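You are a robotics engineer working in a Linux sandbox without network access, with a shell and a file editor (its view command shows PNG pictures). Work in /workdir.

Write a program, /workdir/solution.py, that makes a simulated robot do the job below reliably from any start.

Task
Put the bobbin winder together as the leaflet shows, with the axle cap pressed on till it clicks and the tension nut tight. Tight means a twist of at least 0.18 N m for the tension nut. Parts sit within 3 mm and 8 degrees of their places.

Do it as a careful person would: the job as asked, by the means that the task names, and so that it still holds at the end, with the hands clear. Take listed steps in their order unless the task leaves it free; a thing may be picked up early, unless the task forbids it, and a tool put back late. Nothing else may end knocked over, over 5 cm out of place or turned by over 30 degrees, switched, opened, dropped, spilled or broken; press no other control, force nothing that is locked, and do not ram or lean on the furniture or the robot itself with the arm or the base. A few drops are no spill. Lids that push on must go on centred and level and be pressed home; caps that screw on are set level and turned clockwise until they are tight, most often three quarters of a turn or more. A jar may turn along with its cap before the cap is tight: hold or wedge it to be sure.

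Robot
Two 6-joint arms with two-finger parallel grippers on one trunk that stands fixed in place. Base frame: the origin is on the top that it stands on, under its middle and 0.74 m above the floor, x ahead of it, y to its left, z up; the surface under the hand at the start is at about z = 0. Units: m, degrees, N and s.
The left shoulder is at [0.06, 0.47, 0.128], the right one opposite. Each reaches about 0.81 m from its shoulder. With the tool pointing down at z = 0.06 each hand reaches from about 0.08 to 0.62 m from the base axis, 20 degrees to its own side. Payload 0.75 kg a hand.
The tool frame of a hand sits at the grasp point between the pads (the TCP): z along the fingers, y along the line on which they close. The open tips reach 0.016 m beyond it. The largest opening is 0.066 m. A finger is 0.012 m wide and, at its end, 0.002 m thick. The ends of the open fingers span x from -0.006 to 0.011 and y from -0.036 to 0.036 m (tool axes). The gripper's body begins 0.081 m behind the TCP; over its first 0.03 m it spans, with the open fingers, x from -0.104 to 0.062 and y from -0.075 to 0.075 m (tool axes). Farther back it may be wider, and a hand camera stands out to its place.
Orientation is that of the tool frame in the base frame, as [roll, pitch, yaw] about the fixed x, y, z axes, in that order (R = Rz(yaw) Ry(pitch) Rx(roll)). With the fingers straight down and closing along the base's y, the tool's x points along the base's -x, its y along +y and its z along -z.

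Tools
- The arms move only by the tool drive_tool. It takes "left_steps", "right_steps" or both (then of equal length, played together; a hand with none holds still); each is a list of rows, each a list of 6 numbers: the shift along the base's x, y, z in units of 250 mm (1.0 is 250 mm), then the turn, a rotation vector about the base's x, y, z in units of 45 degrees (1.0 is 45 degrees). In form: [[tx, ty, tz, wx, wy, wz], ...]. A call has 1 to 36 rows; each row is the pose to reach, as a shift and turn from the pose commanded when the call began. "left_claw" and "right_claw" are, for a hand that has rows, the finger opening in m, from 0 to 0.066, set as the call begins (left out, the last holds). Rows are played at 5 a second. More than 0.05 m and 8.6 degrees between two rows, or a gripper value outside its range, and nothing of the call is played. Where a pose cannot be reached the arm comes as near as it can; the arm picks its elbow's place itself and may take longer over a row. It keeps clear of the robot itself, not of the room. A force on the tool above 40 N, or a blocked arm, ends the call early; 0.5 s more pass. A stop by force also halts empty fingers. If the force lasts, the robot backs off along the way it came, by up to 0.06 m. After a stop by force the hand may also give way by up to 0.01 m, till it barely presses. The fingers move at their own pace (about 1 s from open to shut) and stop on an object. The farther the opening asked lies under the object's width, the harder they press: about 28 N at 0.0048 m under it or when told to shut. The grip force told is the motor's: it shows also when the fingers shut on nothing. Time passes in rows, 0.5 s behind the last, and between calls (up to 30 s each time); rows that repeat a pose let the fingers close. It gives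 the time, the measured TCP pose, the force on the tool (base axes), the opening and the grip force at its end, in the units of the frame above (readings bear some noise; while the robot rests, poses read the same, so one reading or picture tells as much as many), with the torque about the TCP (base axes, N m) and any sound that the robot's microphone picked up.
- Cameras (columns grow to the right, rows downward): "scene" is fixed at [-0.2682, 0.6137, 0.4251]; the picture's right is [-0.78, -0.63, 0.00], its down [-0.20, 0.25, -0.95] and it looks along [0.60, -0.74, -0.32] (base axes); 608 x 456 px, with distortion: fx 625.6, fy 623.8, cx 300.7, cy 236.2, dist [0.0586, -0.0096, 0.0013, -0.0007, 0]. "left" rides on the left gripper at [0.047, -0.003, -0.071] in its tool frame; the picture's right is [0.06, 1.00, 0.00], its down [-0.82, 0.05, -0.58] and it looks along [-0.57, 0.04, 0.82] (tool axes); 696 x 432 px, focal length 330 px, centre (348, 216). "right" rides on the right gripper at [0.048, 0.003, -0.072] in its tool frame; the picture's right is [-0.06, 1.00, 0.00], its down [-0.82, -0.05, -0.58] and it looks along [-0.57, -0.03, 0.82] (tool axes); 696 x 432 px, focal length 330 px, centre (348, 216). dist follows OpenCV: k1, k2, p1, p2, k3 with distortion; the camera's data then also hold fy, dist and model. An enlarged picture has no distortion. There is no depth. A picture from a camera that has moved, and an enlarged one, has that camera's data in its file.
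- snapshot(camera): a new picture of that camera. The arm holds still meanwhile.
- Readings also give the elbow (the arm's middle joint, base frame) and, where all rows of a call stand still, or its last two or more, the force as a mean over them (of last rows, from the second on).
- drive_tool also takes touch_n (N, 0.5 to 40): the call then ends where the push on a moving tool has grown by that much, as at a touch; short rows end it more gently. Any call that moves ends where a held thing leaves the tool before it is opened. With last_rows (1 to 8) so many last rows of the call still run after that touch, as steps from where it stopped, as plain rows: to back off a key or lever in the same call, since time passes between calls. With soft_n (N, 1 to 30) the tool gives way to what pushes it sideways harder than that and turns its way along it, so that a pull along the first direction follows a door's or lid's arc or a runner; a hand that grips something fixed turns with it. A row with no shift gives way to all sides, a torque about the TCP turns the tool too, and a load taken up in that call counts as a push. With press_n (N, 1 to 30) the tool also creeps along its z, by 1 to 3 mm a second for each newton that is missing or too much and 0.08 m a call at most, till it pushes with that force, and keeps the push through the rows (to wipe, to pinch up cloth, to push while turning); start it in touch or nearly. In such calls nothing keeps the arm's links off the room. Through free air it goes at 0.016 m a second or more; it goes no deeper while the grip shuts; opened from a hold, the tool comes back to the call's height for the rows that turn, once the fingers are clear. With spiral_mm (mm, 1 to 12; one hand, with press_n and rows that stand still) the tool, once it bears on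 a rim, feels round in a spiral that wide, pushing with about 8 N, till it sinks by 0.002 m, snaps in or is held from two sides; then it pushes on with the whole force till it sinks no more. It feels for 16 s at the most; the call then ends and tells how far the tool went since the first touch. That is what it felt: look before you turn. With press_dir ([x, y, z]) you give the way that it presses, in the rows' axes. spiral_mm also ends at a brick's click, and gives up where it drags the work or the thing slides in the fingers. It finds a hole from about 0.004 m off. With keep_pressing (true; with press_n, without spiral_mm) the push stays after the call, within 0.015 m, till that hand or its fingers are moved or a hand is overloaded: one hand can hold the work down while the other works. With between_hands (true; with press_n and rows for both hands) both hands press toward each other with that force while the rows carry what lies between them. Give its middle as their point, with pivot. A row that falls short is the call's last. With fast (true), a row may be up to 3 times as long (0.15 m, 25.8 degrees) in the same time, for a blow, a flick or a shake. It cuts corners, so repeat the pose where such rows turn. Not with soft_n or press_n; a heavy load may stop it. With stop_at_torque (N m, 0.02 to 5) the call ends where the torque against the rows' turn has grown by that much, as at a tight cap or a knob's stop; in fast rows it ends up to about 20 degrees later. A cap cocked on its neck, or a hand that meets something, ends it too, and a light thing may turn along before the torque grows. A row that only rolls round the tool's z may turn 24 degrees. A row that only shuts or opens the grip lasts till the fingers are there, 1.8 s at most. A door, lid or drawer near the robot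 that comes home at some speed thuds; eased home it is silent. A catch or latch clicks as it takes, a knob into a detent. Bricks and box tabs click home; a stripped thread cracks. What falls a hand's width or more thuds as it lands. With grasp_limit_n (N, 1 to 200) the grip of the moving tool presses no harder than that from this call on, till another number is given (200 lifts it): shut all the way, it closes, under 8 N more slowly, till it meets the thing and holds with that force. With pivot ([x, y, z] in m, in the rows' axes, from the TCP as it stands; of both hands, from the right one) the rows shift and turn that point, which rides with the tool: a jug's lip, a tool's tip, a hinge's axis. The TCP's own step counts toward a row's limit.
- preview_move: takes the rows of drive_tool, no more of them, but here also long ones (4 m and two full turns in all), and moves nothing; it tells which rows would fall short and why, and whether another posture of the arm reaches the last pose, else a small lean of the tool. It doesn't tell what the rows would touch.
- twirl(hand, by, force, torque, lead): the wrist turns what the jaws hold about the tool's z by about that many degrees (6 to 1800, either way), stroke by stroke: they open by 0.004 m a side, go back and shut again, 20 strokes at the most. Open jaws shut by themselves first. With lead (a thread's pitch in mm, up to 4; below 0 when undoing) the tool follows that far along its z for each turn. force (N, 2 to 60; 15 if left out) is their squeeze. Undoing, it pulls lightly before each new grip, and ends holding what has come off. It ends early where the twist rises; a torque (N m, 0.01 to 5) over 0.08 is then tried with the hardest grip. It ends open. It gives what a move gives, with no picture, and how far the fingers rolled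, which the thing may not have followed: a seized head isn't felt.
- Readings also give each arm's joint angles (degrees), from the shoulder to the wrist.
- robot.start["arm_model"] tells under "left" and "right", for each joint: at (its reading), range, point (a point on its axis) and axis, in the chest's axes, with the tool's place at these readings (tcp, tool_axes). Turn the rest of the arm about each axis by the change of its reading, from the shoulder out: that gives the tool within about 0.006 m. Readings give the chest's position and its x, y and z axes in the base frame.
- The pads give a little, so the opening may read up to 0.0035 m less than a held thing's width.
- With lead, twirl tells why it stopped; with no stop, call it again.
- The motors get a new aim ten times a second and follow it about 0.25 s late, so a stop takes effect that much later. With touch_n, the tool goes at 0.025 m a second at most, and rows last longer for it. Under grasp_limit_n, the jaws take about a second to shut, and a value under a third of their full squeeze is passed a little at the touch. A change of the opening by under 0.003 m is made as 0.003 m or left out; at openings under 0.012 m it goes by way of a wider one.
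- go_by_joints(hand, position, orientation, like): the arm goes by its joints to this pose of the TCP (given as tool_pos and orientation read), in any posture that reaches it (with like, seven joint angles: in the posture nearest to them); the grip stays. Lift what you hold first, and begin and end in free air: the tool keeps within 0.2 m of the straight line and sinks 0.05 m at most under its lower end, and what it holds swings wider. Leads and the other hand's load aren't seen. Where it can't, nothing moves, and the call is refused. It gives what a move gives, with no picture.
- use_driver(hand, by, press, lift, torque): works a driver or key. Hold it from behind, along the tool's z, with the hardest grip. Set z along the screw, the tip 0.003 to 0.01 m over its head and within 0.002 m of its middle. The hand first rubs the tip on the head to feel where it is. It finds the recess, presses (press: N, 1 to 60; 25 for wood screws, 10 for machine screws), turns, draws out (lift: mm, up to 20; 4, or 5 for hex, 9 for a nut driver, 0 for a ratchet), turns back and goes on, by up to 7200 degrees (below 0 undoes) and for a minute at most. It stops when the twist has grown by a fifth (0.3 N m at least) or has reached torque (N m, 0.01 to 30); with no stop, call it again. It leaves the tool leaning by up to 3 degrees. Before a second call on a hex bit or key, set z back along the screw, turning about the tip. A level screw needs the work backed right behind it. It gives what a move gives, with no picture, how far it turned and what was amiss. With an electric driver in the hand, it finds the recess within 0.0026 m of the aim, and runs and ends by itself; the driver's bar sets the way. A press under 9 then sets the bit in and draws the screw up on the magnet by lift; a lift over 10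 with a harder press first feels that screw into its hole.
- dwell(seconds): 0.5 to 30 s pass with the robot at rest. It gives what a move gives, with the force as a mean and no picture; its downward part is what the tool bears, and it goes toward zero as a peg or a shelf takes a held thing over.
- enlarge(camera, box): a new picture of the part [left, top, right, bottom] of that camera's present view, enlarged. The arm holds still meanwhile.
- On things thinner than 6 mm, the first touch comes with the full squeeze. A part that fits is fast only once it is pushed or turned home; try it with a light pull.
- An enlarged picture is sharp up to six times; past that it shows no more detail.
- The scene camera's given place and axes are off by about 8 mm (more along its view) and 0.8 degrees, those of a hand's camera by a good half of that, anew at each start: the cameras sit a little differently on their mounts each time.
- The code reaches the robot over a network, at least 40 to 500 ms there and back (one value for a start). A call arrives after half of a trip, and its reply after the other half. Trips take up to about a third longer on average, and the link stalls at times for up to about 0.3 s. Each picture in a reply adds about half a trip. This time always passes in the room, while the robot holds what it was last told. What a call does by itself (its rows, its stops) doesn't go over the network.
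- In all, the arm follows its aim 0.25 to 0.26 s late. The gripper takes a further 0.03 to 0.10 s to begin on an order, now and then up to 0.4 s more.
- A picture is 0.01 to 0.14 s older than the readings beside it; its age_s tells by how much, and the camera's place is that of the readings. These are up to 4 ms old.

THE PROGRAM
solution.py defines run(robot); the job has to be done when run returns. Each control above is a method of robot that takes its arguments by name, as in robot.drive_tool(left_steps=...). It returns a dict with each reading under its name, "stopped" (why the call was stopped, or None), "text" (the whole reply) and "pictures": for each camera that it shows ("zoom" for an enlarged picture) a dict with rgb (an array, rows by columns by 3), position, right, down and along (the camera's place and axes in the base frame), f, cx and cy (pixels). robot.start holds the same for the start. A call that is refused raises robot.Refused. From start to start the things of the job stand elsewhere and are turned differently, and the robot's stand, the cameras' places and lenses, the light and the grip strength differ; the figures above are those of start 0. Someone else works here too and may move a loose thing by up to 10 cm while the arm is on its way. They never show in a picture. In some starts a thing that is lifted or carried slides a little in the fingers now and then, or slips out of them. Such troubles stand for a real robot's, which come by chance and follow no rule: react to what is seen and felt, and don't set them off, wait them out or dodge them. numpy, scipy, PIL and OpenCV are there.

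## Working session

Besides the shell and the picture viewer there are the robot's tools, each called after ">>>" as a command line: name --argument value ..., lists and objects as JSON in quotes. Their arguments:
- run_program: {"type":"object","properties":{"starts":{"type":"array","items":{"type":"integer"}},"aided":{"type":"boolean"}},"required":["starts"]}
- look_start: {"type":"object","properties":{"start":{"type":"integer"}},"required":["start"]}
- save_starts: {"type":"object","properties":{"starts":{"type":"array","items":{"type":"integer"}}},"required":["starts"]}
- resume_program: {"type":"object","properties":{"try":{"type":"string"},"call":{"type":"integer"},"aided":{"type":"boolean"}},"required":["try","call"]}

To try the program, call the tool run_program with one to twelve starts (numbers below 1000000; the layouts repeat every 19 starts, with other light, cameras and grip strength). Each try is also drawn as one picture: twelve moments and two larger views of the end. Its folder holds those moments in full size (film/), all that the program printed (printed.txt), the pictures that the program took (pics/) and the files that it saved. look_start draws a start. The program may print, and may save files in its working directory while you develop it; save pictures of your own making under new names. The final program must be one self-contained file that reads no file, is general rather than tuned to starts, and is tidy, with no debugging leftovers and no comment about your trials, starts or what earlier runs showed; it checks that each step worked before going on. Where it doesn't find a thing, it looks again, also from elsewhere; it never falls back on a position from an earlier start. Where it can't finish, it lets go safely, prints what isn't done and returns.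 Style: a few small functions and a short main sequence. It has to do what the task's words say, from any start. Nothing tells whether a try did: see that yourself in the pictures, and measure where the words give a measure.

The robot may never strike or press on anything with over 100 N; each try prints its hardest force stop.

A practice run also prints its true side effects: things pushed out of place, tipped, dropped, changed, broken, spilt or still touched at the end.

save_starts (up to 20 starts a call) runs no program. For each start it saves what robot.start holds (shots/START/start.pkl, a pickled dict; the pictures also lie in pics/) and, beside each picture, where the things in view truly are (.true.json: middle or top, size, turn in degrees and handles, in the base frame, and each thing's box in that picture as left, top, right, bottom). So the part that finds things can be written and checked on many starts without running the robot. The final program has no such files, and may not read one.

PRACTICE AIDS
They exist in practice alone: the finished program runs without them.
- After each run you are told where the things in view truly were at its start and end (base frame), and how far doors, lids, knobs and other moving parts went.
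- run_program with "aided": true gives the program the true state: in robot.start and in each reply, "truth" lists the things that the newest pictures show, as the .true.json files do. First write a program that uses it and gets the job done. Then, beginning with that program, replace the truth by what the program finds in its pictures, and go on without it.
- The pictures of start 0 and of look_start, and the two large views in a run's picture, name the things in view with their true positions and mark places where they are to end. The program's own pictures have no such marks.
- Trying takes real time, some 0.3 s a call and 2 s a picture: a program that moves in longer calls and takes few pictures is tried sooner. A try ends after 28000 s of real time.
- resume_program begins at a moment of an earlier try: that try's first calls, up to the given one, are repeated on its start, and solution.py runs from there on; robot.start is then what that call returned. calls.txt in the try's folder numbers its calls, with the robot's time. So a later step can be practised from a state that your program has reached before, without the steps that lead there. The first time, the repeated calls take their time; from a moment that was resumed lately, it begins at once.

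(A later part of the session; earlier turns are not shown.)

```bash
cd /workdir && cat src/d_arm.py src/e_bench.py
```

```text
# ---------------------------------------------------------------- the arms

JOINTS = [0, 1, 3, 4, 5, 6]
PLAY = np.radians([0.22, 0.62, 0.4, 0.12, 0.08, 0.28])  # how far each joint trails its aim
LEAST_MOVE = np.radians(0.08)
MOST_INWARD = np.radians(76.3)  # the first joint's turn at which the arm would come too near the trunk
LONGEST_REACH = 0.588  # from shoulder to wrist
OPEN = 0.066


class Trouble(Exception):
    """A step did not work out."""


def turn_between(axis, a, b):
    """The turn about the axis, in radians, that brings a nearest to b."""
    return np.arctan2(axis @ np.cross(a, b), a @ b - (a @ axis) * (b @ axis))


class Chain:
    """The kinematics of an arm, from the model that the robot gives."""

    def __init__(self, model, chest):
        self.rest, self.limits = np.radians(model["at"])[JOINTS], np.radians(np.add(model["range"], [2, -2]))[JOINTS]
        self.limits[0, 1] = MOST_INWARD
        self.points, self.axes = carry(chest, model["point"])[JOINTS], unit(np.array(model["axis"])[JOINTS])
        self.tool = frame(Rotation.from_matrix(np.transpose(model["tool_axes"])).as_matrix(), carry(chest, model["tcp"]))
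        self.shoulder, self.elbow, self.wrist = self.points[[1, 2, 4]]
        self.wrist_in_tool = carry(inverse(self.tool), self.wrist)

    def link(self, joints, count):
        """How the link behind so many joints has moved from its rest."""
        motion = np.eye(4)
        for point, axis, change in list(zip(self.points, self.axes, joints - self.rest))[:count]:
            rotation = spin(axis * change)
            motion = motion @ frame(rotation, point - rotation @ point)
        return motion

    def pose(self, joints):
        return self.link(joints, 6) @ self.tool

    def solve(self, pose):
        """The joint angles for a pose, elbow up and wrist bent down; out of reach, the arm is stretched."""
        axes, upper, fore = self.axes, self.elbow - self.shoulder, self.wrist - self.elbow
        reach, change = carry(pose, self.wrist_in_tool) - self.shoulder, np.zeros(6)
        change[0] = turn_between(axes[0], upper + fore, reach)
        cosine = (reach @ reach - upper @ upper - fore @ fore) / (2 * np.linalg.norm(upper) * np.linalg.norm(fore))
        change[2] = np.arccos(np.clip(cosine, -1, 1)) - turn_between(axes[2], upper, fore)
        change[1] = turn_between(axes[1], upper + spin(axes[2] * change[2]) @ fore, reach @ spin(axes[0] * change[0]))
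        hand = self.link(self.rest + change, 3)[:3, :3].T @ pose[:3, :3] @ self.tool[:3, :3].T
        outward = axes[5] * np.sign(axes[5] @ self.tool[:3, 2])
        change[4] = np.radians(angle(fore, hand @ outward)) - turn_between(axes[4], fore, outward)
        change[3] = turn_between(axes[3], spin(axes[4] * change[4]) @ outward, hand @ outward)
        roll = (spin(axes[3] * change[3]) @ spin(axes[4] * change[4])).T @ hand
        change[5] = turn_between(axes[5], axes[4], roll @ axes[4])
        return (self.rest + change + np.pi) % (2 * np.pi) - np.pi


class Arm:
    """One arm with its hand and camera. Poses are true ones: the readings put right by offsets."""

    def __init__(self, robot, name):
        self.robot, self.name, self.side = robot, name, 1 if name == "left" else -1
        self.chain = Chain(robot.start["arm_model"][name], frame(position=robot.start["chest position"]))
        self.offsets, self.lag = np.zeros(6), np.zeros(6)
        self.load = self.held = None  # the part in the fingers, and its pose in the tool frame
        self.clicks = 0
        self.note(robot.start)
        self.command = frame(turn_onto(self.pose[:3, 2], -Z) @ self.pose[:3, :3], self.pose[:3, 3])
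        self.sag = self.chain.solve(self.command) - self.joints
        self.lens = robot.start["pictures"][name]
        self.told_mount = inverse(self.pose) @ camera_pose(self.lens)
        self.mount = self.measured_mount(self.lens)

    def measured_mount(self, picture):
        """The camera's pose in the tool frame, from where it sees the open fingers."""
        for _ in range(3):
            view = View(picture, camera_pose(picture))
            fingers = fit_fingers(view, view.camera @ inverse(self.told_mount), self.gap)
            if fingers.share > 0.6:
                return inverse(fingers.pose) @ view.camera
            self.follow(self.route([shifted(self.pose, 0.03 * self.side * Y)]))
            picture = self.robot.snapshot(camera=self.name)["pictures"][self.name]
        raise Trouble(f"the {self.name} camera does not make out the fingers")

    def note(self, reply):
        rotation = Rotation.from_euler("xyz", reply[f"{self.name}_orientation"], degrees=True).as_matrix()
        self.joints = self.chain.solve(frame(rotation, reply[f"{self.name}_tool_pos"]))
        self.gap, self.twist = reply[f"{self.name}_finger_gap"], -rotation[:, 2] @ reply[f"{self.name}_wrist_torque"]
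        self.clicks += any(sound in str(reply.get("heard")) for sound in ("snap", "click"))
        return reply

    @property
    def pose(self):
        return self.pose_at(self.joints)

    def pose_at(self, joints):
        return self.chain.pose(joints + self.offsets)

    def joints_for(self, pose):
        return self.chain.solve(pose) - self.offsets

    def strain(self, pose):
        """0 for a pose well within the arm's range, 1 at its limit and more beyond it."""
        joints = self.joints_for(pose)
        to_limits = np.degrees(np.minimum(joints - self.chain.limits[:, 0], self.chain.limits[:, 1] - joints))
        reach = np.linalg.norm(carry(pose, self.chain.wrist_in_tool) - self.chain.shoulder)
        elbow_out = self.side * (carry(self.chain.link(joints, 2), self.chain.elbow) - self.chain.shoulder)[1]
        return max(0, *(1 - (to_limits - [1.5, 3, 3, 13, 2, 13]) / 6), 1 + (reach - LONGEST_REACH) / 0.03, elbow_out / 0.03)

    def within_reach(self, pose):
        """The pose, drawn in toward the shoulder if it lies too far out."""
        out = carry(pose, self.chain.wrist_in_tool) - self.chain.shoulder
        beyond = np.linalg.norm(out[:2]) - np.sqrt((LONGEST_REACH - 3 * MM) ** 2 - out[2] ** 2)
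        return shifted(pose, -max(beyond, 0) * unit(out * [1, 1, 0]))

    def view_of(self, picture):
        self.joints = self.chain.solve(camera_pose(picture) @ inverse(self.told_mount))
        return View(picture, self.pose @ self.mount, self.pose, self.gap)

    def look(self):
        return self.view_of(self.robot.snapshot(camera=self.name)["pictures"][self.name])

    def look_at(self, point, reach):
        """An enlarged picture of all within reach of the point."""
        wide = View(self.lens, self.pose @ self.mount)
        half = wide.size / 2 * np.clip(2 * reach * wide.f / wide.depth(point) / wide.size[1], 0.2, 1)
        middle = np.clip(wide.pixels(point), half, wide.size - half)
        box = np.r_[middle - half, middle + half].round().astype(int).tolist()
        return self.view_of(self.robot.enlarge(camera=self.name, box=box)["pictures"]["zoom"])

    def send(self, aims, **options):
        """Plays rows of joint angles. Each joint ends short of its command by its sag and its lag."""
        poses = [self.chain.pose(np.clip(aim + self.sag, *self.chain.limits.T)) for aim in aims]
        first = difference(self.command, poses[0])
        count = int(max(np.linalg.norm(first[:3]) / 0.045, np.linalg.norm(first[3:]) / 0.14)) + 1
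        rows = [first * k / count for k in range(1, count)] + [difference(self.command, pose) for pose in poses]
        rows = (rows / np.repeat([0.25, np.pi / 4], 3)).tolist()
        try:
            reply = self.note(self.robot.drive_tool(**{f"{self.name}_steps": rows}, **options))
        except self.robot.Refused as refusal:
            raise Trouble(f"a move of the {self.name} arm was refused: {refusal}") from refusal
        reply["short"] = reply["stopped"] or "out of reach" in reply["text"]
        self.command = self.chain.pose(self.joints + self.sag) if reply["short"] else poses[-1]
        self.lag = self.chain.solve(self.command) - self.sag - self.joints
        return reply

    def drive(self, path, free=True, **options):
        """Leads each joint along the path by its play. With free, nothing is touched, so the sag shows."""
        before, lag, aims = self.joints, self.lag, []
        for last, joints in zip([before, *path], path):
            lag = np.where(abs(joints - last) > LEAST_MOVE, np.sign(joints - last) * PLAY, lag)
            aims.append(joints + lag)
        reply = self.send(aims, **options)
        if free and not reply["short"]:
            way = abs(self.joints - before)
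            sagged = (self.lag - lag) * (1 - np.exp(-0.5 * (way > np.radians(0.03)) - way.max() / 0.1))
            self.sag, self.lag = self.sag + sagged, self.lag - sagged
        return reply

    def follow(self, path, **options):
        for start in range(0, len(path), 30):
            stopped = self.drive(path[start:start + 30], **options)["stopped"]
            if stopped:
                raise Trouble(f"the {self.name} arm was stopped: {stopped}")

    def route(self, poses, step=0.03):
        """Rows of joint angles that take the hand straight from pose to pose, turning as its joints allow."""
        rows = [self.joints]
        for pose in poses:
            first, change = rows[-1], self.joints_for(pose) - rows[-1]
            probes = [self.pose_at(first + share * change) for share in np.linspace(0, 1, 5)]
            start, shift = probes[0][:3, 3], pose[:3, 3] - probes[0][:3, 3]
            turning = 4 * max(np.linalg.norm(difference(a, b)[3:]) for a, b in zip(probes, probes[1:]))
            count = int(max(np.linalg.norm(shift) / step, turning / 0.1)) + 1
            rows += [self.joints_for(frame(self.pose_at(first + share * change)[:3, :3], start + share * shift))
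                     for share in np.arange(1, count + 1) / count]
        return rows[1:]

    def settle(self, pose, within, tries=6, step=0.015):
        """Goes straight to the pose and corrects till it is within that distance; the height counts a third."""
        def off():
            return np.linalg.norm(difference(self.pose, pose) * [1, 1, 0.33, 0.03, 0.03, 0.01])

        for _ in range(tries):
            if off() > within:
                self.follow(self.route([pose], step))
        if off() > within + 3 * MM:
            raise Trouble(f"the {self.name} hand does not get to its place")

    def lower(self, pose, step=3 * MM, **options):
        """Goes slowly to a pose where something may be in the way. Tells how far above it the hand stays."""
        path = self.route([pose], step)
        stopped = self.drive(path + path[-1:], free=False, **options)["stopped"]
        if stopped:
            raise Trouble(f"the {self.name} arm was stopped: {stopped}")
        return self.pose[2, 3] - pose[2, 3]

    def sweep(self, poses, **options):
        """Goes through poses a few degrees apart. Tells whether it was stopped on the way."""
        path = [self.joints_for(pose) for pose in poses]
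        return any(self.drive(rows, free=False, **options)["stopped"] for rows in np.array_split(path, len(path) // 25 + 1))

    def ease(self):
        """Takes back the push that the arm has built up against something."""
        aim = self.joints + np.clip(self.lag, -PLAY / 2, PLAY / 2)
        self.send([aim, aim])

    def rise(self, by, step=0.01):
        self.follow(self.route([self.within_reach(shifted(self.pose, by * Z))], step))

    def set_gap(self, gap):
        self.send([self.joints + self.lag] * 2, **{f"{self.name}_claw": float(min(gap, OPEN))})

    def grips(self, part):
        return -4 * MM < self.gap - part.width < 2.5 * MM

# ---------------------------------------------------------------- the room and the ways through it

CRUISE = 0.125  # the height of the fingertips, or of what they carry, on the way
MAST = [(0, 0, 0.05, 0, 0.08), (0, 0, 0.028, 0, 0.6)]
LEAFLET_GAP, LEAFLET_SLOPE = 0.015, 0.3  # it stands behind the board and leans away


@lru_cache
def hand_points(gap):
    """Points all over the fingers, the gripper's body, the camera and the wrist, in the tool frame."""
    fingers = [(x, side * (gap / 2 / MM + y), 16 - up) for up in (0, 4, 8, 13, 19, 26, 33, 40, 50, 60, 72, 85) for side in (1, -1)
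               for x in np.linspace(-1.8 - 0.36 * up, 7.8 + 0.2 * min(up, 40), 3 + up // 14)
               for y in np.linspace(0, min(1.6 + 0.437 * up, 30), 2 + (up > 20))]
    blocks = (((-40, 45), 75, (-111, -81)), ((-104, 0), 30, (-150, -81)), ((30, 95), 28, (-125, -68)), ((-45, 45), 45, (-240, -111)))
    body = [(x, y, z) for xs, half, zs in blocks for x in np.linspace(*xs, 5) for y in np.linspace(-half, half, 5) for z in np.linspace(*zs, 3)]
    return np.array(fingers + body) * MM


def part_drums(part, place):
    """Upright drums (x, y, radius, bottom, top) that make up a part at this place."""
    if angle(place[:3, 2], Z) > 15:
        x, y, z = carry(place, part.height / 2 * Z)
        return [(x, y, np.hypot(part.radius, part.height / 2), 0, z + part.radius)]
    x, y, z = place[:3, 3]
    drums = [(x, y, radius, z + bottom, z + top) for radius, bottom, top in part.drums]
    return drums + (part_drums(HANDLE, place @ frame(position=HANDLE_FOOT)) if part is WHEEL else [])


def beside_plate(base, points):
    """How far the points lie outside the outline of the winder base's plate."""
    return (abs(carry(inverse(base), points))[..., :2] - PLATE[:2] / 2).max(-1)


class Bench:
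    """The arms, and what is known of the board, the winder base and the parts."""

    def __init__(self, robot):
        self.arms = [Arm(robot, "left"), Arm(robot, "right")]
        self.board = self.base = None
        self.loose, self.fitted, self.pegs = {}, [], []

    def seat(self, part):
        return self.base @ frame(position=part.pin.foot + part.seat * Z)

    def places(self):
        return [*self.loose.items(), *((part, self.seat(part)) for part in self.fitted)]

    def clicks(self):
        return sum(arm.clicks for arm in self.arms)

    def drums(self, without=None):
        drums = MAST + self.pegs
        for pin in PINS:
            x, y, z = carry(self.base, pin.foot)
            drums += [(x, y, pin.radius, z, z + pin.top), (x, y, pin.collar, z, z + pin.seat)]
        return drums + [drum for part, place in self.places() if part is not without for drum in part_drums(part, place)]

    def level(self, points):
        """The height of the table, the board or the plate under the points."""
        on_board = (abs(carry(inverse(self.board), points))[..., :2] < BOARD[:2] / 2).all(-1)
        return np.where(beside_plate(self.base, points) < 0, PLATE_TOP, on_board * BOARD[2])

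    def clearance(self, tool, gap, drums):
        """How far the hand keeps from these drums, the plate, the leaflet and whatever lies beside the board."""
        points, (x, y, radius, _, top) = carry(tool, hand_points(round(gap, 3))), np.transpose(drums)[..., None]
        to_drums = np.maximum(np.hypot(points[:, 0] - x, points[:, 1] - y) - radius, points[:, 2] - top)
        high = points[points[:, 2] > carry(tool, TIP)[2] + 0.015]
        to_plate = (abs(carry(inverse(self.base), points) + PLATE[2] * Z) - PLATE * [0.5, 0.5, 1]).max(1)
        ahead, beside, up = carry(inverse(self.board), high).T
        to_leaflet = np.maximum(BOARD[0] / 2 + LEAFLET_GAP + LEAFLET_SLOPE * up - ahead, abs(beside) - 0.24)
        to_clutter = np.maximum(BOARD[1] / 2 + 0.09 - abs(beside), up - 0.12)
        over_plate = self.level(carry(tool, TIP)) == PLATE_TOP
        return min(to_drums.min(), to_leaflet.min(), to_clutter.min(), np.inf if over_plate else to_plate.min())

    def path_to(self, arm, goal):
        """Rows of joint angles that take the hand up, across and down to the goal."""
        def cruising(pose):
            lowest = min(carry(pose, TIP)[2], (pose @ arm.held)[2, 3] if arm.load else np.inf)
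            return arm.within_reach(shifted(pose, max(CRUISE - lowest, 0) * Z))

        def trouble_on(path):
            poses = [arm.pose_at(joints) for joints in path[::2]]
            return (max(0.02 - min(self.clearance(pose, arm.gap, MAST) for pose in poses), 0)
                    + 0.01 * max(max(map(arm.strain, poses)) - 1, 0) + 1e-5 * len(path))

        start, end, goal = cruising(arm.pose), cruising(goal), arm.within_reach(goal)
        ways = [[start, end, goal]]
        for x, y in ((0.27, 0.2), (0.24, 0.1), (0.32, 0.28)):
            hub = (x, arm.side * y, max(start[2, 3], end[2, 3]))
            ways.append([start, frame(start[:3, :3], hub), frame(end[:3, :3], hub), end, goal])
        return arm.route(ways[0]) if self.board is None else min(map(arm.route, ways), key=trouble_on)

    def park(self, arm):
        goal = frame(pointing_down(-90 * arm.side), (0.3, 0.36 * arm.side, 0.26))
        if np.linalg.norm(difference(arm.pose, goal)[:3]) > 0.03:
            arm.follow(self.path_to(arm, goal))

    def travel(self, arm, goal):
        """Takes the other hand out of the way and this one to the goal."""
        self.park(self.arms[arm is self.arms[0]])
        arm.follow(self.path_to(arm, goal))

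    def hidden_by(self, without=None):
        """A test for the points that the other parts hide."""
        places = self.places() + [(arm.load, arm.pose @ arm.held) for arm in self.arms if arm.load]
        drums = [drum for part, place in places if part is not without for drum in part_drums(part, place)]
        return lambda view, points: behind(points, view.eye, drums)
```

```bash
cd /workdir && cat src/f_survey.py src/g_find.py src/h_plan.py
```

```text
# ---------------------------------------------------------------- looking round

LOOKOUTS = ((0.34, 0.2, 30), (0.26, 0.2, 25), (0.32, 0.2, -5), (0.26, 0.2, -15))  # x, y to the arm's own side, lean
Sighting = namedtuple("Sighting", "arm joints base spread")  # the base's pose in the camera's frame


def good(found, share=0.6, count=60):
    return found.share >= share and found.count >= count


def look_round(bench, arm):
    """Pictures from high above the arm's half of the table, each with its joint angles."""
    shots = []
    for x, y, lean in LOOKOUTS:
        bench.travel(arm, frame(pointing_down(180, lean), (x, arm.side * y, 0.31)))
        shots.append((arm.look(), arm.joints))
    return shots


def vantage(arm, point, yaw, distance):
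    """A pose from which the camera sees the point above the fingers, facing about along yaw."""
    poses = []
    for aside, lean in product((0, 25, -25, 50, -50), (20, 10, 30, 0, -10)):
        axes = pointing_down(yaw + aside, lean)
        poses.append(frame(axes, point - axes @ (distance * turn(Y, -20) @ Z + arm.mount[:3, 3])))
    return min(poses, key=lambda pose: max(arm.strain(pose), 0.5))


def sighting_of(arm, joints, view, found):
    return [Sighting(arm, joints, inverse(view.camera) @ found.pose, found.spread)] if good(found, 0.7, 100) else []


def calibrate(bench, sightings):
    """Finds the joint offsets and camera tilts with which all sightings show the base level and in one place."""
    mounts = {arm: arm.mount for arm in bench.arms}
    start = upright(sightings[-1].arm.pose_at(sightings[-1].joints) @ sightings[-1].arm.mount @ sightings[-1].base)
    doubts = np.r_[np.radians([1.5, 0.7, 0.7, 2.5, 2.5, 2.5, 0.4, 0.4, 0.4] * 2), 0.05, 0.05, 0.2]
    noise = np.diag(np.repeat([0.5 * MM, np.radians(0.15)], 3) ** 2)
    weights = [np.linalg.inv(np.linalg.cholesky(sighting.spread + noise)) for sighting in sightings]

    def errors(unknowns):
        values = unknowns * doubts
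        for arm, own in zip(bench.arms, values[:18].reshape(2, 9)):
            arm.offsets, arm.mount = own[:6], turned(mounts[arm], spin(own[6:]), TIP)
        bench.base = frame(spin(values[20] * Z) @ start[:3, :3], (*(start[:2, 3] + values[18:20]), PLATE_TOP))
        return np.concatenate([unknowns] + [weight @ difference(bench.base, arm.pose_at(joints) @ arm.mount @ base)
                                            for weight, (arm, joints, base, _) in zip(weights, sightings)])

    left = errors(least_squares(errors, np.zeros(21), loss="soft_l1", f_scale=2.0).x)
    dbg("calib", len(sightings), F(np.degrees(bench.arms[0].offsets)), "|", F(np.degrees(bench.arms[1].offsets)), "| tilt", F(left[6:9] * .4), F(left[15:18] * .4), "rms", F(left[21:].std(), 2), F(abs(left[21:]).max()), "base", F(bench.base[:3, 3] * 1e3), F(heading(bench.base[:3, 0])))
    return left


def sight_base(bench, arm, shots):
    """Sightings of the base in these pictures and in closer ones from three sides."""
    for view, _ in sorted(shots, key=lambda shot: -(shot[0].teal > 0.12)[~shot[0].blind].sum()):
        found = find_base(view) if bench.base is None else fit_base([view], bench.base, 0.025, 5.0)
        if good(found, 0.7, 120):
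            bench.base = found.pose
            break
    if bench.base is None:
        return []
    sightings = [s for view, joints in shots for s in sighting_of(arm, joints, view, fit_base([view], bench.base, 0.015, 4.0))]
    for yaw in (-170, -90, -10):
        bench.travel(arm, vantage(arm, bench.base[:3, 3], arm.side * yaw, 0.23))
        view = arm.look()
        sightings += sighting_of(arm, arm.joints, view, fit_base([view], bench.base, 0.015, 4.0))
    return sightings


def survey(bench):
    """Calibrates both arms on the winder base and finds the board. Gives the pictures from above."""
    shots, sightings = {}, []
    for arm in bench.arms * 2:
        if sum(sighting.arm is arm for sighting in sightings) < 3:
            shots[arm] = look_round(bench, arm)
            sightings += sight_base(bench, arm, shots[arm])
    if not all(sum(sighting.arm is arm for sighting in sightings) >= 2 for arm in bench.arms):
        raise Trouble("the winder base was not found")
    calibrate(bench, sightings)
    for arm in bench.arms:
        for view, joints in shots[arm]:
            view.place(arm.pose_at(joints), arm.mount)
    views = [view for arm in bench.arms for view, _ in shots[arm]]
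    bench.board = upright(find_board(views, bench.base).pose)
    dbg("board", F(bench.board[:3, 3] * 1e3), F(heading(bench.board[:3, 0])))
    return views


# ---------------------------------------------------------------- measuring things from near by

def measure(bench, arm, part, guess, shift, tilt):
    """The part's pose from an enlarged picture, or None if it is not near the guess."""
    view = arm.look_at(carry(guess, part.height / 2 * Z), np.hypot(part.radius, part.height / 2) + 2 * np.max(shift))
    found = fit_part(view, part, guess, shift, tilt, bench.hidden_by(without=part))
    dbg("measure", part.name, "moved", F(difference(guess, found.pose)[:3] * 1e3), "tilt", F(angle(found.pose[:3, 2], Z)), "share", F(found.share, 2), found.count)
    if not good(found, 0.4, 30):
        return None
    return find_handle(view, found.pose) if part is WHEEL and arm.load is None else found.pose


def measure_base(bench, arm, pin):
    """Brings the base's pose up to date from a wide picture and a close one of the pin."""
    views = [arm.look(), arm.look_at(carry(bench.base, pin.foot + pin.top / 2 * Z), 0.06)]
    for shift, tilt in ((3 * MM, 0.4), (0.02, 1.0)):
        found = fit_base(views, bench.base, shift, (tilt, tilt, 10 * tilt), bench.fitted, bench.hidden_by())
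        dbg("base moved", F(difference(bench.base, found.pose)[:3] * 1e3), F(np.degrees(difference(bench.base, found.pose)[3:]), 2), "share", F(found.share, 2), found.count, "sd", F(np.sqrt(np.diag(found.spread))[:3] * 1e3, 2))
        if good(found):
            bench.base = found.pose
            return
    raise Trouble("the winder base is not where it was")


# ---------------------------------------------------------------- choosing how to take a part and where to put it

YAWS = np.arange(0, 360, 15)
LEANS = (0, 12, -12, 24, -24, 34, -34, 44, -44)
HOVER = 0.045
WIDE, AJAR = 0.02, 0.01  # how much wider than a part the fingers are before taking it and on leaving it
Plan = namedtuple("Plan", "effort arm yaw lean")


def spun(place, yaw):
    return place @ frame(turn(Z, yaw))


def grasp_pose(bench, part, place, yaw, lean):
    """The hand's pose for taking a part at this place; yaw and lean count in the part's own frame."""
    axes = pointing_down(yaw, lean)
    corner = 4.8 * MM * abs(axes[2, 0])
    bite = np.clip((part.grip - part.tips - corner) / -axes[2, 2], 0, 9 * MM)
    tool = place @ frame(axes, (part.tips + corner - bite * axes[2, 2]) * Z - axes @ (TIP - bite * Z))
    corners = carry(tool, [TIP + (x * 4.8 * MM, y * part.width / 2, 0) for x in (1, -1) for y in (1, -1)])
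    return shifted(tool, max((bench.level(corners) + 0.7 * MM - corners[:, 2]).max(), 0) * Z)


def effort(bench, arm, tool, gap, drums, rise):
    """How awkward a pose is that the hand comes down to from so high above it; infinite if it can't."""
    if abs(tool[2, 1]) > 0.25 or tool[2, 2] > -0.6:
        return np.inf
    strain = arm.strain(tool)
    if strain > 1 or arm.strain(shifted(tool, rise * Z)) > 1.1:
        return np.inf
    clearance = bench.clearance(tool, gap, drums)
    return strain ** 2 + 4 * max(1 - clearance / 0.012, 0) ** 2 if clearance > MM else np.inf


def taking_effort(bench, arm, part, place, yaw, lean):
    tool = grasp_pose(bench, part, place, yaw, lean)
    drums = bench.drums(without=part) + part_drums(part, place)[len(part.drums):]
    return effort(bench, arm, tool, min(part.width + WIDE, OPEN), drums, HOVER) + 0.1 * abs(arm.joints_for(tool)[5])


def beside(bench, pin):
    """The drums of everything but this pin and what is on it."""
    return [drum for drum in bench.drums() if np.hypot(*(drum[:2] - carry(bench.base, pin.foot)[:2])) > MM]


def leaving_effort(bench, arm, part, goal, held):
    """As effort, for leaving the held part at the goal. What lies right under the goal is no obstacle."""
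    drums = [drum for drum in bench.drums(without=part) if np.hypot(*(drum[:2] - goal[:2, 3])) > MM]
    return effort(bench, arm, goal @ inverse(held), part.width + AJAR, drums, part.pin.top - part.seat + 5 * MM)


def turning_cost(part, yaw):
    """The wheel is to have its handle where the leaflet shows it; the other parts are round."""
    return (part is WHEEL) * (yaw % 360 != 0) * (6 + abs(wrapped(yaw)) / 30)


def best_plan(bench, part, place, goal, turns=YAWS):
    """The easiest way for one hand to take a part from its place to the goal, or None if there is none."""
    best = Plan(np.inf, None, 0, 0)
    for lean, arm in product(LEANS, bench.arms):
        leaning = (lean / 20) ** 2 + 0.3 * (lean < 0)
        if leaning > best.effort:
            continue
        taking = [taking_effort(bench, arm, part, place, yaw, lean) for yaw in YAWS]
        if np.isfinite(taking).any():
            leaving = {yaw: leaving_effort(bench, arm, part, goal, inverse(grasp_pose(bench, part, goal, yaw, lean)) @ goal)
                       for yaw in YAWS}
            best = min([best] + [Plan(leaning + cost + leaving[(yaw + by) % 360] + turning_cost(part, by), arm, yaw, lean)
                                 for cost, yaw in zip(taking, YAWS) for by in turns], key=lambda plan: plan.effort)
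    return best if best.arm else None


def base_in_sight(bench, arm, tool):
    """How many samples of the base's outline the camera would see past the fingers and their load."""
    view = View(arm.lens, tool @ arm.mount, tool, arm.gap)
    drums = part_drums(arm.load, tool @ arm.held)
    outline = partial(base_outline, fitted=bench.fitted)
    return len(placed_outline(view, outline, bench.base, lambda _, points: behind(points, view.eye, drums))[0])


def clear_view(bench, arm, tool):
    """This pose or, if the load would hide the base, a near one from which the camera sees it."""
    def cost(pose):
        away = np.linalg.norm(arm.joints_for(pose) - arm.joints_for(tool))
        return 3 * max(arm.strain(pose), 0.9) + away / 2 - min(base_in_sight(bench, arm, pose), 160) / 60

    if base_in_sight(bench, arm, tool) > 120:
        return tool
    poses = [frame(pointing_down(yaw, lean), tool[:3, 3] + (x, y, 0.01))
             for yaw, lean, x, y in product(YAWS[::2], (-20, 0, 20), (-0.08, 0, 0.08), (-0.08, 0, 0.08))]
    return min([tool] + [pose for pose in poses if arm.strain(pose) < 1], key=cost)


def best_turn(bench, arm, goal):
    """How to turn the held part at the goal so that the hand gets there with ease and sees much of the base."""
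    def cost(yaw):
        tool = spun(goal, yaw) @ inverse(arm.held)
        return (leaving_effort(bench, arm, arm.load, spun(goal, yaw), arm.held) + turning_cost(arm.load, yaw)
                + 0.1 * abs(arm.joints_for(tool)[5] - arm.joints[5]) - base_in_sight(bench, arm, shifted(tool, 0.1 * Z)) / 150)

    least, yaw = min((cost(yaw), yaw) for yaw in YAWS)
    return yaw if np.isfinite(least) else None


def free_spots(bench, part):
    """Places on the board with room for the part and the fingers, those that both hands reach best first."""
    grid = carry(bench.board, list(product(np.arange(-0.12, 0.13, 0.03), np.arange(-0.24, 0.25, 0.03), [BOARD[2]])))
    x, y, radius, _, _ = np.transpose(bench.drums(without=part))[..., None]
    room = np.minimum((np.hypot(grid[:, 0] - x, grid[:, 1] - y) - radius).min(0), beside_plate(bench.base, grid))
    return [frame(position=spot) for spot in sorted(grid[room > part.radius + 0.025], key=lambda p: np.hypot(p[0] - 0.28, p[1]))]


def pressing_pose(bench, yaw, lean, above=0.0):
    """The shut hand with its fingertips on the axle cap."""
    axes = pointing_down(yaw, lean)
    return frame(axes, carry(bench.seat(CAP), (CAP.height + above) * Z) - axes @ TIP)


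def best_press(bench):
    """The easiest way to press on the axle cap."""
    plans = [Plan(effort(bench, arm, pressing_pose(bench, yaw, lean), 0.0, beside(bench, AXLE), HOVER) + (lean / 15) ** 2
                  + 0.1 * abs(arm.joints_for(pressing_pose(bench, yaw, lean))[5]), arm, yaw, lean)
             for arm, yaw, lean in product(bench.arms, YAWS, LEANS)]
    return min(plans, key=lambda plan: plan.effort)


def nut_pose(bench, yaw, lean, above=0.0):
    """The hand with the nut's rim on its roll axis and its fingertips just above the discs."""
    axes = pointing_down(yaw, lean)
    return frame(axes, carry(bench.seat(NUT), (0.011 + above) * Z) - 0.009 * axes[:, 2])


def best_stroke(bench):
    """The longest clockwise sweep round the stud that a hand can make with little lean; its yaw is a list."""
    yaws, drums, plans = np.arange(360, 0, -7.5), beside(bench, STUD), []
    for arm, lean in product(bench.arms, (0, 8, -8, 14, -14, 20, -20, 26, -26, 32, -32, 40, -40)):
        efforts = [effort(bench, arm, nut_pose(bench, yaw, lean), NUT.width + 0.012, drums, 0.02) for yaw in yaws]
        for free, run in groupby(2 * list(zip(yaws, efforts)), key=lambda pair: pair[1] < 0.8):
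            run, costs = zip(*run)
            if free and len(run) > 4:
                plans.append(Plan(np.mean(costs) + abs(lean) / 20 - len(run) / 8, arm, run, lean))
    if not plans:
        raise Trouble("no hand can turn the tension nut where it is")
    return min(plans, key=lambda plan: plan.effort)
```

```bash
cd /workdir && cat src/i_work.py src/j_steps.py; cat main_aided.py truthp.py build.py
```

```text
# ---------------------------------------------------------------- taking parts and fitting them

TIGHT = 0.18  # N m
PROBE = 8 * MM  # how far under a pin's tip a part is sent to feel whether it has gone on


def in_hand(bench, arm):
    """Measures anew how the part lies in the fingers."""
    part = arm.load
    for shift, tilt in ((2.5 * MM, 4.0), (5 * MM, 15.0)) if arm.grips(part) else ():
        pose = measure(bench, arm, part, arm.pose @ arm.held, shift, tilt)
        if pose is not None:
            arm.held = inverse(arm.pose) @ pose
            dbg("in hand", F(arm.held[:3, 3] * 1e3), "axis", F(np.degrees(arm.held[:2, 2])), "gap", F(arm.gap * 1e3))
            return
    raise Trouble(f"the {part.name} is not in the fingers as it was")


def take(bench, part, plan):
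    """Comes down on the part, looking twice on the way, and lifts it."""
    arm = plan.arm

    def grasp(above=0.0):
        return shifted(grasp_pose(bench, part, bench.loose[part], plan.yaw, plan.lean), above * Z)

    def look_again(shift):
        pose = measure(bench, arm, part, bench.loose.pop(part), shift, 3.0)
        if pose is None:
            raise Trouble(f"the {part.name} is not where it was")
        bench.loose[part] = upright(pose) if angle(pose[:3, 2], Z) < 8 else pose

    arm.set_gap(part.width + WIDE)
    bench.travel(arm, grasp(HOVER))
    look_again(np.array([6, 6, 4]) * MM)
    arm.follow(arm.route([grasp(0.025), grasp(5 * MM)], 0.012))
    look_again(2 * MM)
    arm.settle(grasp(), 0.9 * MM)
    dbg("at grasp", F(difference(grasp(), arm.pose)[:3] * 1e3))
    place = bench.loose.pop(part)
    arm.load, arm.held = part, inverse(arm.pose) @ place
    arm.held[1, 3] = 0
    arm.set_gap(0)
    if not arm.grips(part):
        raise Trouble(f"the fingers missed the {part.name}")
    arm.rise(0.03, 0.006)
    if BOARD[2] + 5 * MM < place[2, 3] < PLATE_TOP - 5 * MM:
        bench.pegs.append((*place[:2, 3], 0.007, 0, place[2, 3] + 0.012))
    in_hand(bench, arm)


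def let_go(arm, width):
    arm.ease()
    arm.load = None
    arm.set_gap(width + AJAR)
    arm.rise(0.05)


def set_down(bench, arm, spot):
    """Leaves what the hand holds on a free spot. Tells whether the hand could get there."""
    part, yaw = arm.load, best_turn(bench, arm, spot)
    if yaw is None:
        return False
    tool = spun(spot, yaw) @ inverse(arm.held)
    tool = shifted(tool, max(spot[2, 3] + 2 * MM - carry(tool, TIP)[2], 0) * Z)
    bench.travel(arm, shifted(tool, 0.03 * Z))
    arm.lower(tool)
    let_go(arm, part.width)
    bench.loose[part] = spun(spot, yaw)
    return True


def slip_on(bench, arm):
    """Brings the held part over its pin, feels round for the pin's tip and slides the part down it."""
    part, top = arm.load, arm.load.pin.top
    yaw = best_turn(bench, arm, bench.seat(part))
    if yaw is None:
        raise Trouble(f"the {part.name} lies badly in the fingers")

    def at(height, aside=(0, 0, 0)):
        return spun(bench.seat(part), yaw) @ frame(position=(height - part.seat) * Z + aside) @ inverse(arm.held)

    bench.travel(arm, clear_view(bench, arm, at(top + 0.07)))
    in_hand(bench, arm)
    measure_base(bench, arm, part.pin)
    arm.follow(arm.route([arm.within_reach(at(top + 0.06))]))
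    arm.follow(arm.route([at(top + 0.025), at(top + 6 * MM)], 0.012))
    for count in range(12):
        aside = turn(Z, 137.5 * count) @ X * 0.65 * MM * np.sqrt(max(count - 1, 0))
        in_hand(bench, arm)
        arm.settle(at(top + 2.5 * MM, aside), 0.6 * MM)
        dbg("over pin", F(difference(at(top + 2.5 * MM), arm.pose)[:3] * 1e3))
        short = arm.lower(at(top - PROBE, aside))
        dbg("lowered", F(difference(at(top - PROBE), arm.pose)[:3] * 1e3))
        if short < 0.55 * PROBE:
            short = arm.lower(at(NUT_START if part is NUT else part.seat + max(0.5 * MM - part.tips, 0)), 5 * MM)
            dbg("seated short", F(short * 1e3), "PECKS", count + 1)
            return let_go(arm, part.width)
        arm.follow(arm.route([at(top + 6 * MM)], 4 * MM))
    raise Trouble(f"the {part.name} does not go onto its pin")


def sits(bench, arm, part, height):
    """Whether the part is on its pin at this height. If it is seen to be otherwise, it counts as loose."""
    seat = shifted(bench.seat(part), (height - part.seat) * Z)
    arm.set_gap(OPEN)
    for aside in (None, 70, -70):
        if aside:
            bench.travel(arm, vantage(arm, seat[:3, 3], heading(arm.pose[:3, 0]) + aside, 0.17))
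            measure_base(bench, arm, part.pin)
        pose = measure(bench, arm, part, seat, 2.5 * MM, 4.0)
        if pose is not None:
            off = difference(seat, pose)[:3]
            if np.hypot(*off[:2]) < 2.5 * MM and abs(off[2]) < 2.5 * MM and angle(pose[:3, 2], Z) < 6:
                return True
            bench.loose[part] = pose
    return False


def press_cap(bench):
    """Presses on the cap with the shut fingertips, harder and harder till it clicks. Gives the arm that did it."""
    _, arm, yaw, lean = best_press(bench)
    bench.travel(arm, pressing_pose(bench, yaw, lean, 0.07))
    measure_base(bench, arm, AXLE)
    arm.set_gap(0)
    arm.follow(arm.route([pressing_pose(bench, yaw, lean, above) for above in (0.025, 8 * MM)], 0.012))
    arm.settle(pressing_pose(bench, yaw, lean, 6 * MM), 0.8 * MM)
    clicks = bench.clicks()
    for depth in (5, 11, 17, 23, 29):
        reply = arm.drive(arm.route([pressing_pose(bench, yaw, lean, -depth * MM)], 3 * MM), free=False)
        dbg("press", depth, F(difference(pressing_pose(bench, yaw, lean), arm.pose)[:3] * 1e3), reply[arm.name + "_ft_force"], reply.get("heard"), clicks)
        if bench.clicks() > clicks or reply["stopped"]:
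            break
    arm.ease()
    arm.rise(0.05)
    if not bench.clicks():
        raise Trouble("the axle cap did not click")
    return arm


def is_tight(arm, poses, idle):
    """Turns the gripped nut on in small steps and tells whether its twist passes the mark."""
    for pose in poses:
        arm.sweep([pose])
        dbg("twist", F(arm.twist - idle, 2), F(arm.gap * 1e3))
        if arm.twist - idle > TIGHT + 0.04:
            return True
    return False


def screw_down(bench):
    """Turns the nut clockwise, stroke by stroke, till it is tight. Gives the arm that did it."""
    _, arm, yaws, lean = best_stroke(bench)
    dbg("STROKE", arm.name, lean, yaws[0], len(yaws))
    arm.set_gap(NUT.width + 0.012)
    bench.travel(arm, nut_pose(bench, yaws[len(yaws) // 2], lean, 0.07))
    measure_base(bench, arm, STUD)
    stroke, idle = [nut_pose(bench, yaw, lean) for yaw in yaws], []
    arm.follow(arm.route([shifted(stroke[len(yaws) // 2], above * Z) for above in (0.025, 4 * MM)], 0.012))
    arm.settle(stroke[len(yaws) // 2], MM)
    stiff = False
    for _ in range(3 + 480 // len(yaws)):
        nearest = min(range(len(yaws)), key=lambda k: angle(stroke[k][:3, 1], arm.pose[:3, 1]))
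        arm.sweep(stroke[nearest::-1])
        idle.append(-arm.twist)
        arm.set_gap(0)
        dbg("stroke", F(difference(stroke[0], arm.pose)[:3] * 1e3), F(idle[-1], 2), F(arm.gap * 1e3))
        if not arm.grips(NUT):
            break
        if stiff and is_tight(arm, [nut_pose(bench, yaws[0] - by, lean) for by in range(6, 34, 3)], np.median(idle)):
            let_go(arm, NUT.width)
            return arm
        stiff = arm.sweep(stroke[5 * stiff + 1:], stop_at_torque=0.12)
        dbg("   end", stiff, F(arm.twist, 2), F(difference(stroke[-1], arm.pose)[:3] * 1e3))
        arm.set_gap(NUT.width + 0.012)
    let_go(arm, NUT.width)
    raise Trouble("the tension nut does not come tight")

# ---------------------------------------------------------------- the steps of the leaflet

def bring_near(bench, part):
    """Sets the part down where one hand can take it on to its pin."""
    for spot in free_spots(bench, part):
        plan = best_plan(bench, part, spot, bench.seat(part)) and best_plan(bench, part, bench.loose[part], spot)
        if plan:
            dbg("RELAY", part.name, F(spot[:3, 3] * 1e3))
            take(bench, part, plan)
            if set_down(bench, plan.arm, spot):
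                return
    raise Trouble(f"no hand can take the {part.name}")


def put_on(bench, part):
    """One try to get the part into its place."""
    if part not in bench.loose:
        look_for(bench, part)
    plan = best_plan(bench, part, bench.loose[part], bench.seat(part))
    if plan is None:
        return bring_near(bench, part)
    dbg("PLAN", part.name, plan.arm.name, plan.yaw, plan.lean, F(plan.effort))
    take(bench, part, plan)
    slip_on(bench, plan.arm)
    if sits(bench, plan.arm, part, NUT_START if part is NUT else part.seat):
        bench.loose.pop(part, None)
        bench.fitted.append(part)
        bench.arms[0].clicks *= part is CAP
        bench.arms[1].clicks *= part is CAP


def free_hands(bench):
    """Sets down what is still held and lifts the hands clear."""
    for arm in bench.arms:
        if arm.load and arm.gap > 2 * MM:
            any(set_down(bench, arm, spot) for spot in free_spots(bench, arm.load))
        if arm.load or carry(arm.pose, TIP)[2] < CRUISE - 0.02:
            let_go(arm, arm.gap)


def fit_on(bench, part):
    fasten = {CAP: press_cap, NUT: screw_down}.get(part)
    for _ in range(6):
        try:
            if part not in bench.fitted:
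                put_on(bench, part)
            if part in bench.fitted and (not fasten or sits(bench, fasten(bench), part, part.seat)):
                return
        except Trouble as trouble:
            print(f"{trouble}; trying again")
            dbg("TROUBLE", trouble)
            free_hands(bench)
    raise Trouble(f"the {part.name} is not in its place")
_NAMES = dict(zip(PARTS, ('tyred spindle', 'crank wheel', 'axle cap', 'tension disc', 'tension disc', 'tension nut', 'brass bobbin', 'spool felt', 'thread spool')))
def truth_places(bench, parts, since=0):
    T = {}
    for c in _LOG[since:]:
        for t in c[2].get('truth', []):
            T[t['name'] + (str(round(t['centre'][1], 2)) if t['name'] == 'tension disc' else '')] = t
    shift = bench.base[:3, 3] - T['winder base']['centre']
    for part in parts:
        ts = sorted((t for t in T.values() if t['name'] == _NAMES[part]), key=lambda t: t['centre'][1])
        if part in (DISC, UPPER_DISC):
            others = [p[:2, 3] for q, p in bench.places() if q in (DISC, UPPER_DISC)]
            ts = [t for t in ts if all(np.hypot(*(np.array(t['centre']) + shift)[:2] - o) > 0.01 for o in others)]
        if not ts: raise Trouble('no truth for ' + part.name)
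        t = ts[0]
        dbg('truth', t)
        R = turn(Z, t['yaw'])
        if t['tilt'] > 5:
            edge = np.sign(t['centre'][1]) * Y
            R = turn(np.cross(Z, edge), t['tilt'])
        bench.loose[part] = frame(R, (*(np.array(t['centre']) + shift)[:2], t['foot_top_z'][0])) if t['tilt'] <= 5 else frame(R, np.array(t['centre']) + shift * [1, 1, 0] - R @ Z * part.height / 2)
def look_for(bench, part):
    n = len(_LOG)
    for arm in bench.arms: look_round(bench, arm)
    truth_places(bench, [part], n)
    p = bench.loose[part]
    if angle(p[:3, 2], Z) > 5:
        arm = bench.arms[int(p[1, 3] < 0)]
        for yaw in (-150, -40):
            bench.travel(arm, vantage(arm, p[:3, 3], yaw * arm.side, 0.19)); arm.look_at(p[:3, 3], 0.05)
        del bench.loose[part]
        raise KeyError(part.name)

def run(robot):
    bench = Bench(robot)
    survey(bench)
    truth_places(bench, PARTS)
    for part in PARTS:
        try: fit_on(bench, part)
        except Exception as e:
            print('FAILED', part.name, repr(e))
            for arm in bench.arms:
                if arm.load or carry(arm.pose, TIP)[2] < 0.1: let_go(arm, arm.gap)
    for arm in bench.arms: bench.park(arm)
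    print('DONE')
_NAMES = dict(zip(PARTS, ('tyred spindle', 'crank wheel', 'axle cap', 'tension disc', 'tension disc', 'tension nut', 'brass bobbin', 'spool felt', 'thread spool')))
def truth_places(bench, parts, since=0):
    T = {}
    for c in _LOG[since:]:
        for t in c[2].get('truth', []):
            T[t['name'] + (str(round(t['centre'][1], 2)) if t['name'] == 'tension disc' else '')] = t
    shift = bench.base[:3, 3] - T['winder base']['centre']
    for part in parts:
        ts = sorted((t for t in T.values() if t['name'] == _NAMES[part]), key=lambda t: t['centre'][1])
        if part in (DISC, UPPER_DISC):
            others = [p[:2, 3] for q, p in bench.places() if q in (DISC, UPPER_DISC)]
            ts = [t for t in ts if all(np.hypot(*(np.array(t['centre']) + shift)[:2] - o) > 0.01 for o in others)]
        if not ts: raise Trouble('no truth for ' + part.name)
        t = ts[0]
        dbg('truth', t)
        R = turn(Z, t['yaw'])
        if t['tilt'] > 5:
            edge = np.sign(t['centre'][1]) * Y
            R = turn(np.cross(Z, edge), t['tilt'])
        bench.loose[part] = frame(R, (*(np.array(t['centre']) + shift)[:2], t['foot_top_z'][0])) if t['tilt'] <= 5 else frame(R, np.array(t['centre']) + shift * [1, 1, 0] - R @ Z * part.height / 2)
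def look_for(bench, part):
    n = len(_LOG)
    for arm in bench.arms: look_round(bench, arm)
    truth_places(bench, [part], n)
    p = bench.loose[part]
    if angle(p[:3, 2], Z) > 5:
        arm = bench.arms[int(p[1, 3] < 0)]
        for yaw in (-150, -40):
            bench.travel(arm, vantage(arm, p[:3, 3], yaw * arm.side, 0.19)); arm.look_at(p[:3, 3], 0.05)
        del bench.loose[part]
        raise KeyError(part.name)
import sys,glob
# build.py final | dev | main_x.py
mode=sys.argv[1]
s=''.join(open(f).read() for f in sorted(glob.glob('src/[a-y]_*.py')))
s+=open(mode).read() if mode.endswith('.py') else open('src/z_run.py').read()
if mode=='final': s=''.join(l for l in s.splitlines(True) if not l.strip().startswith('dbg('))
else: s+=open('devtail.py').read()
if len(sys.argv)>2:
    import pickle,base64
    d=glob.glob(f'runs/{sys.argv[2]}*')[0]; start=pickle.load(open((glob.glob(f'runs/{sys.argv[4]}*')[0] if len(sys.argv)>4 else d)+'/log.pkl','rb'))[0]
    start={k:start[k] for k in('arm_model','chest position','pictures')}
    for p in start['pictures'].values(): p.pop('rgb')
    s+='_RESUME = %r\n'%base64.b64encode(pickle.dumps((pickle.load(open(d+'/states.pkl','rb'))[int(sys.argv[3])],start)))
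open('solution.py','w').write(s); compile(s,'solution.py','exec'); print(len(s.splitlines()),'lines')
```

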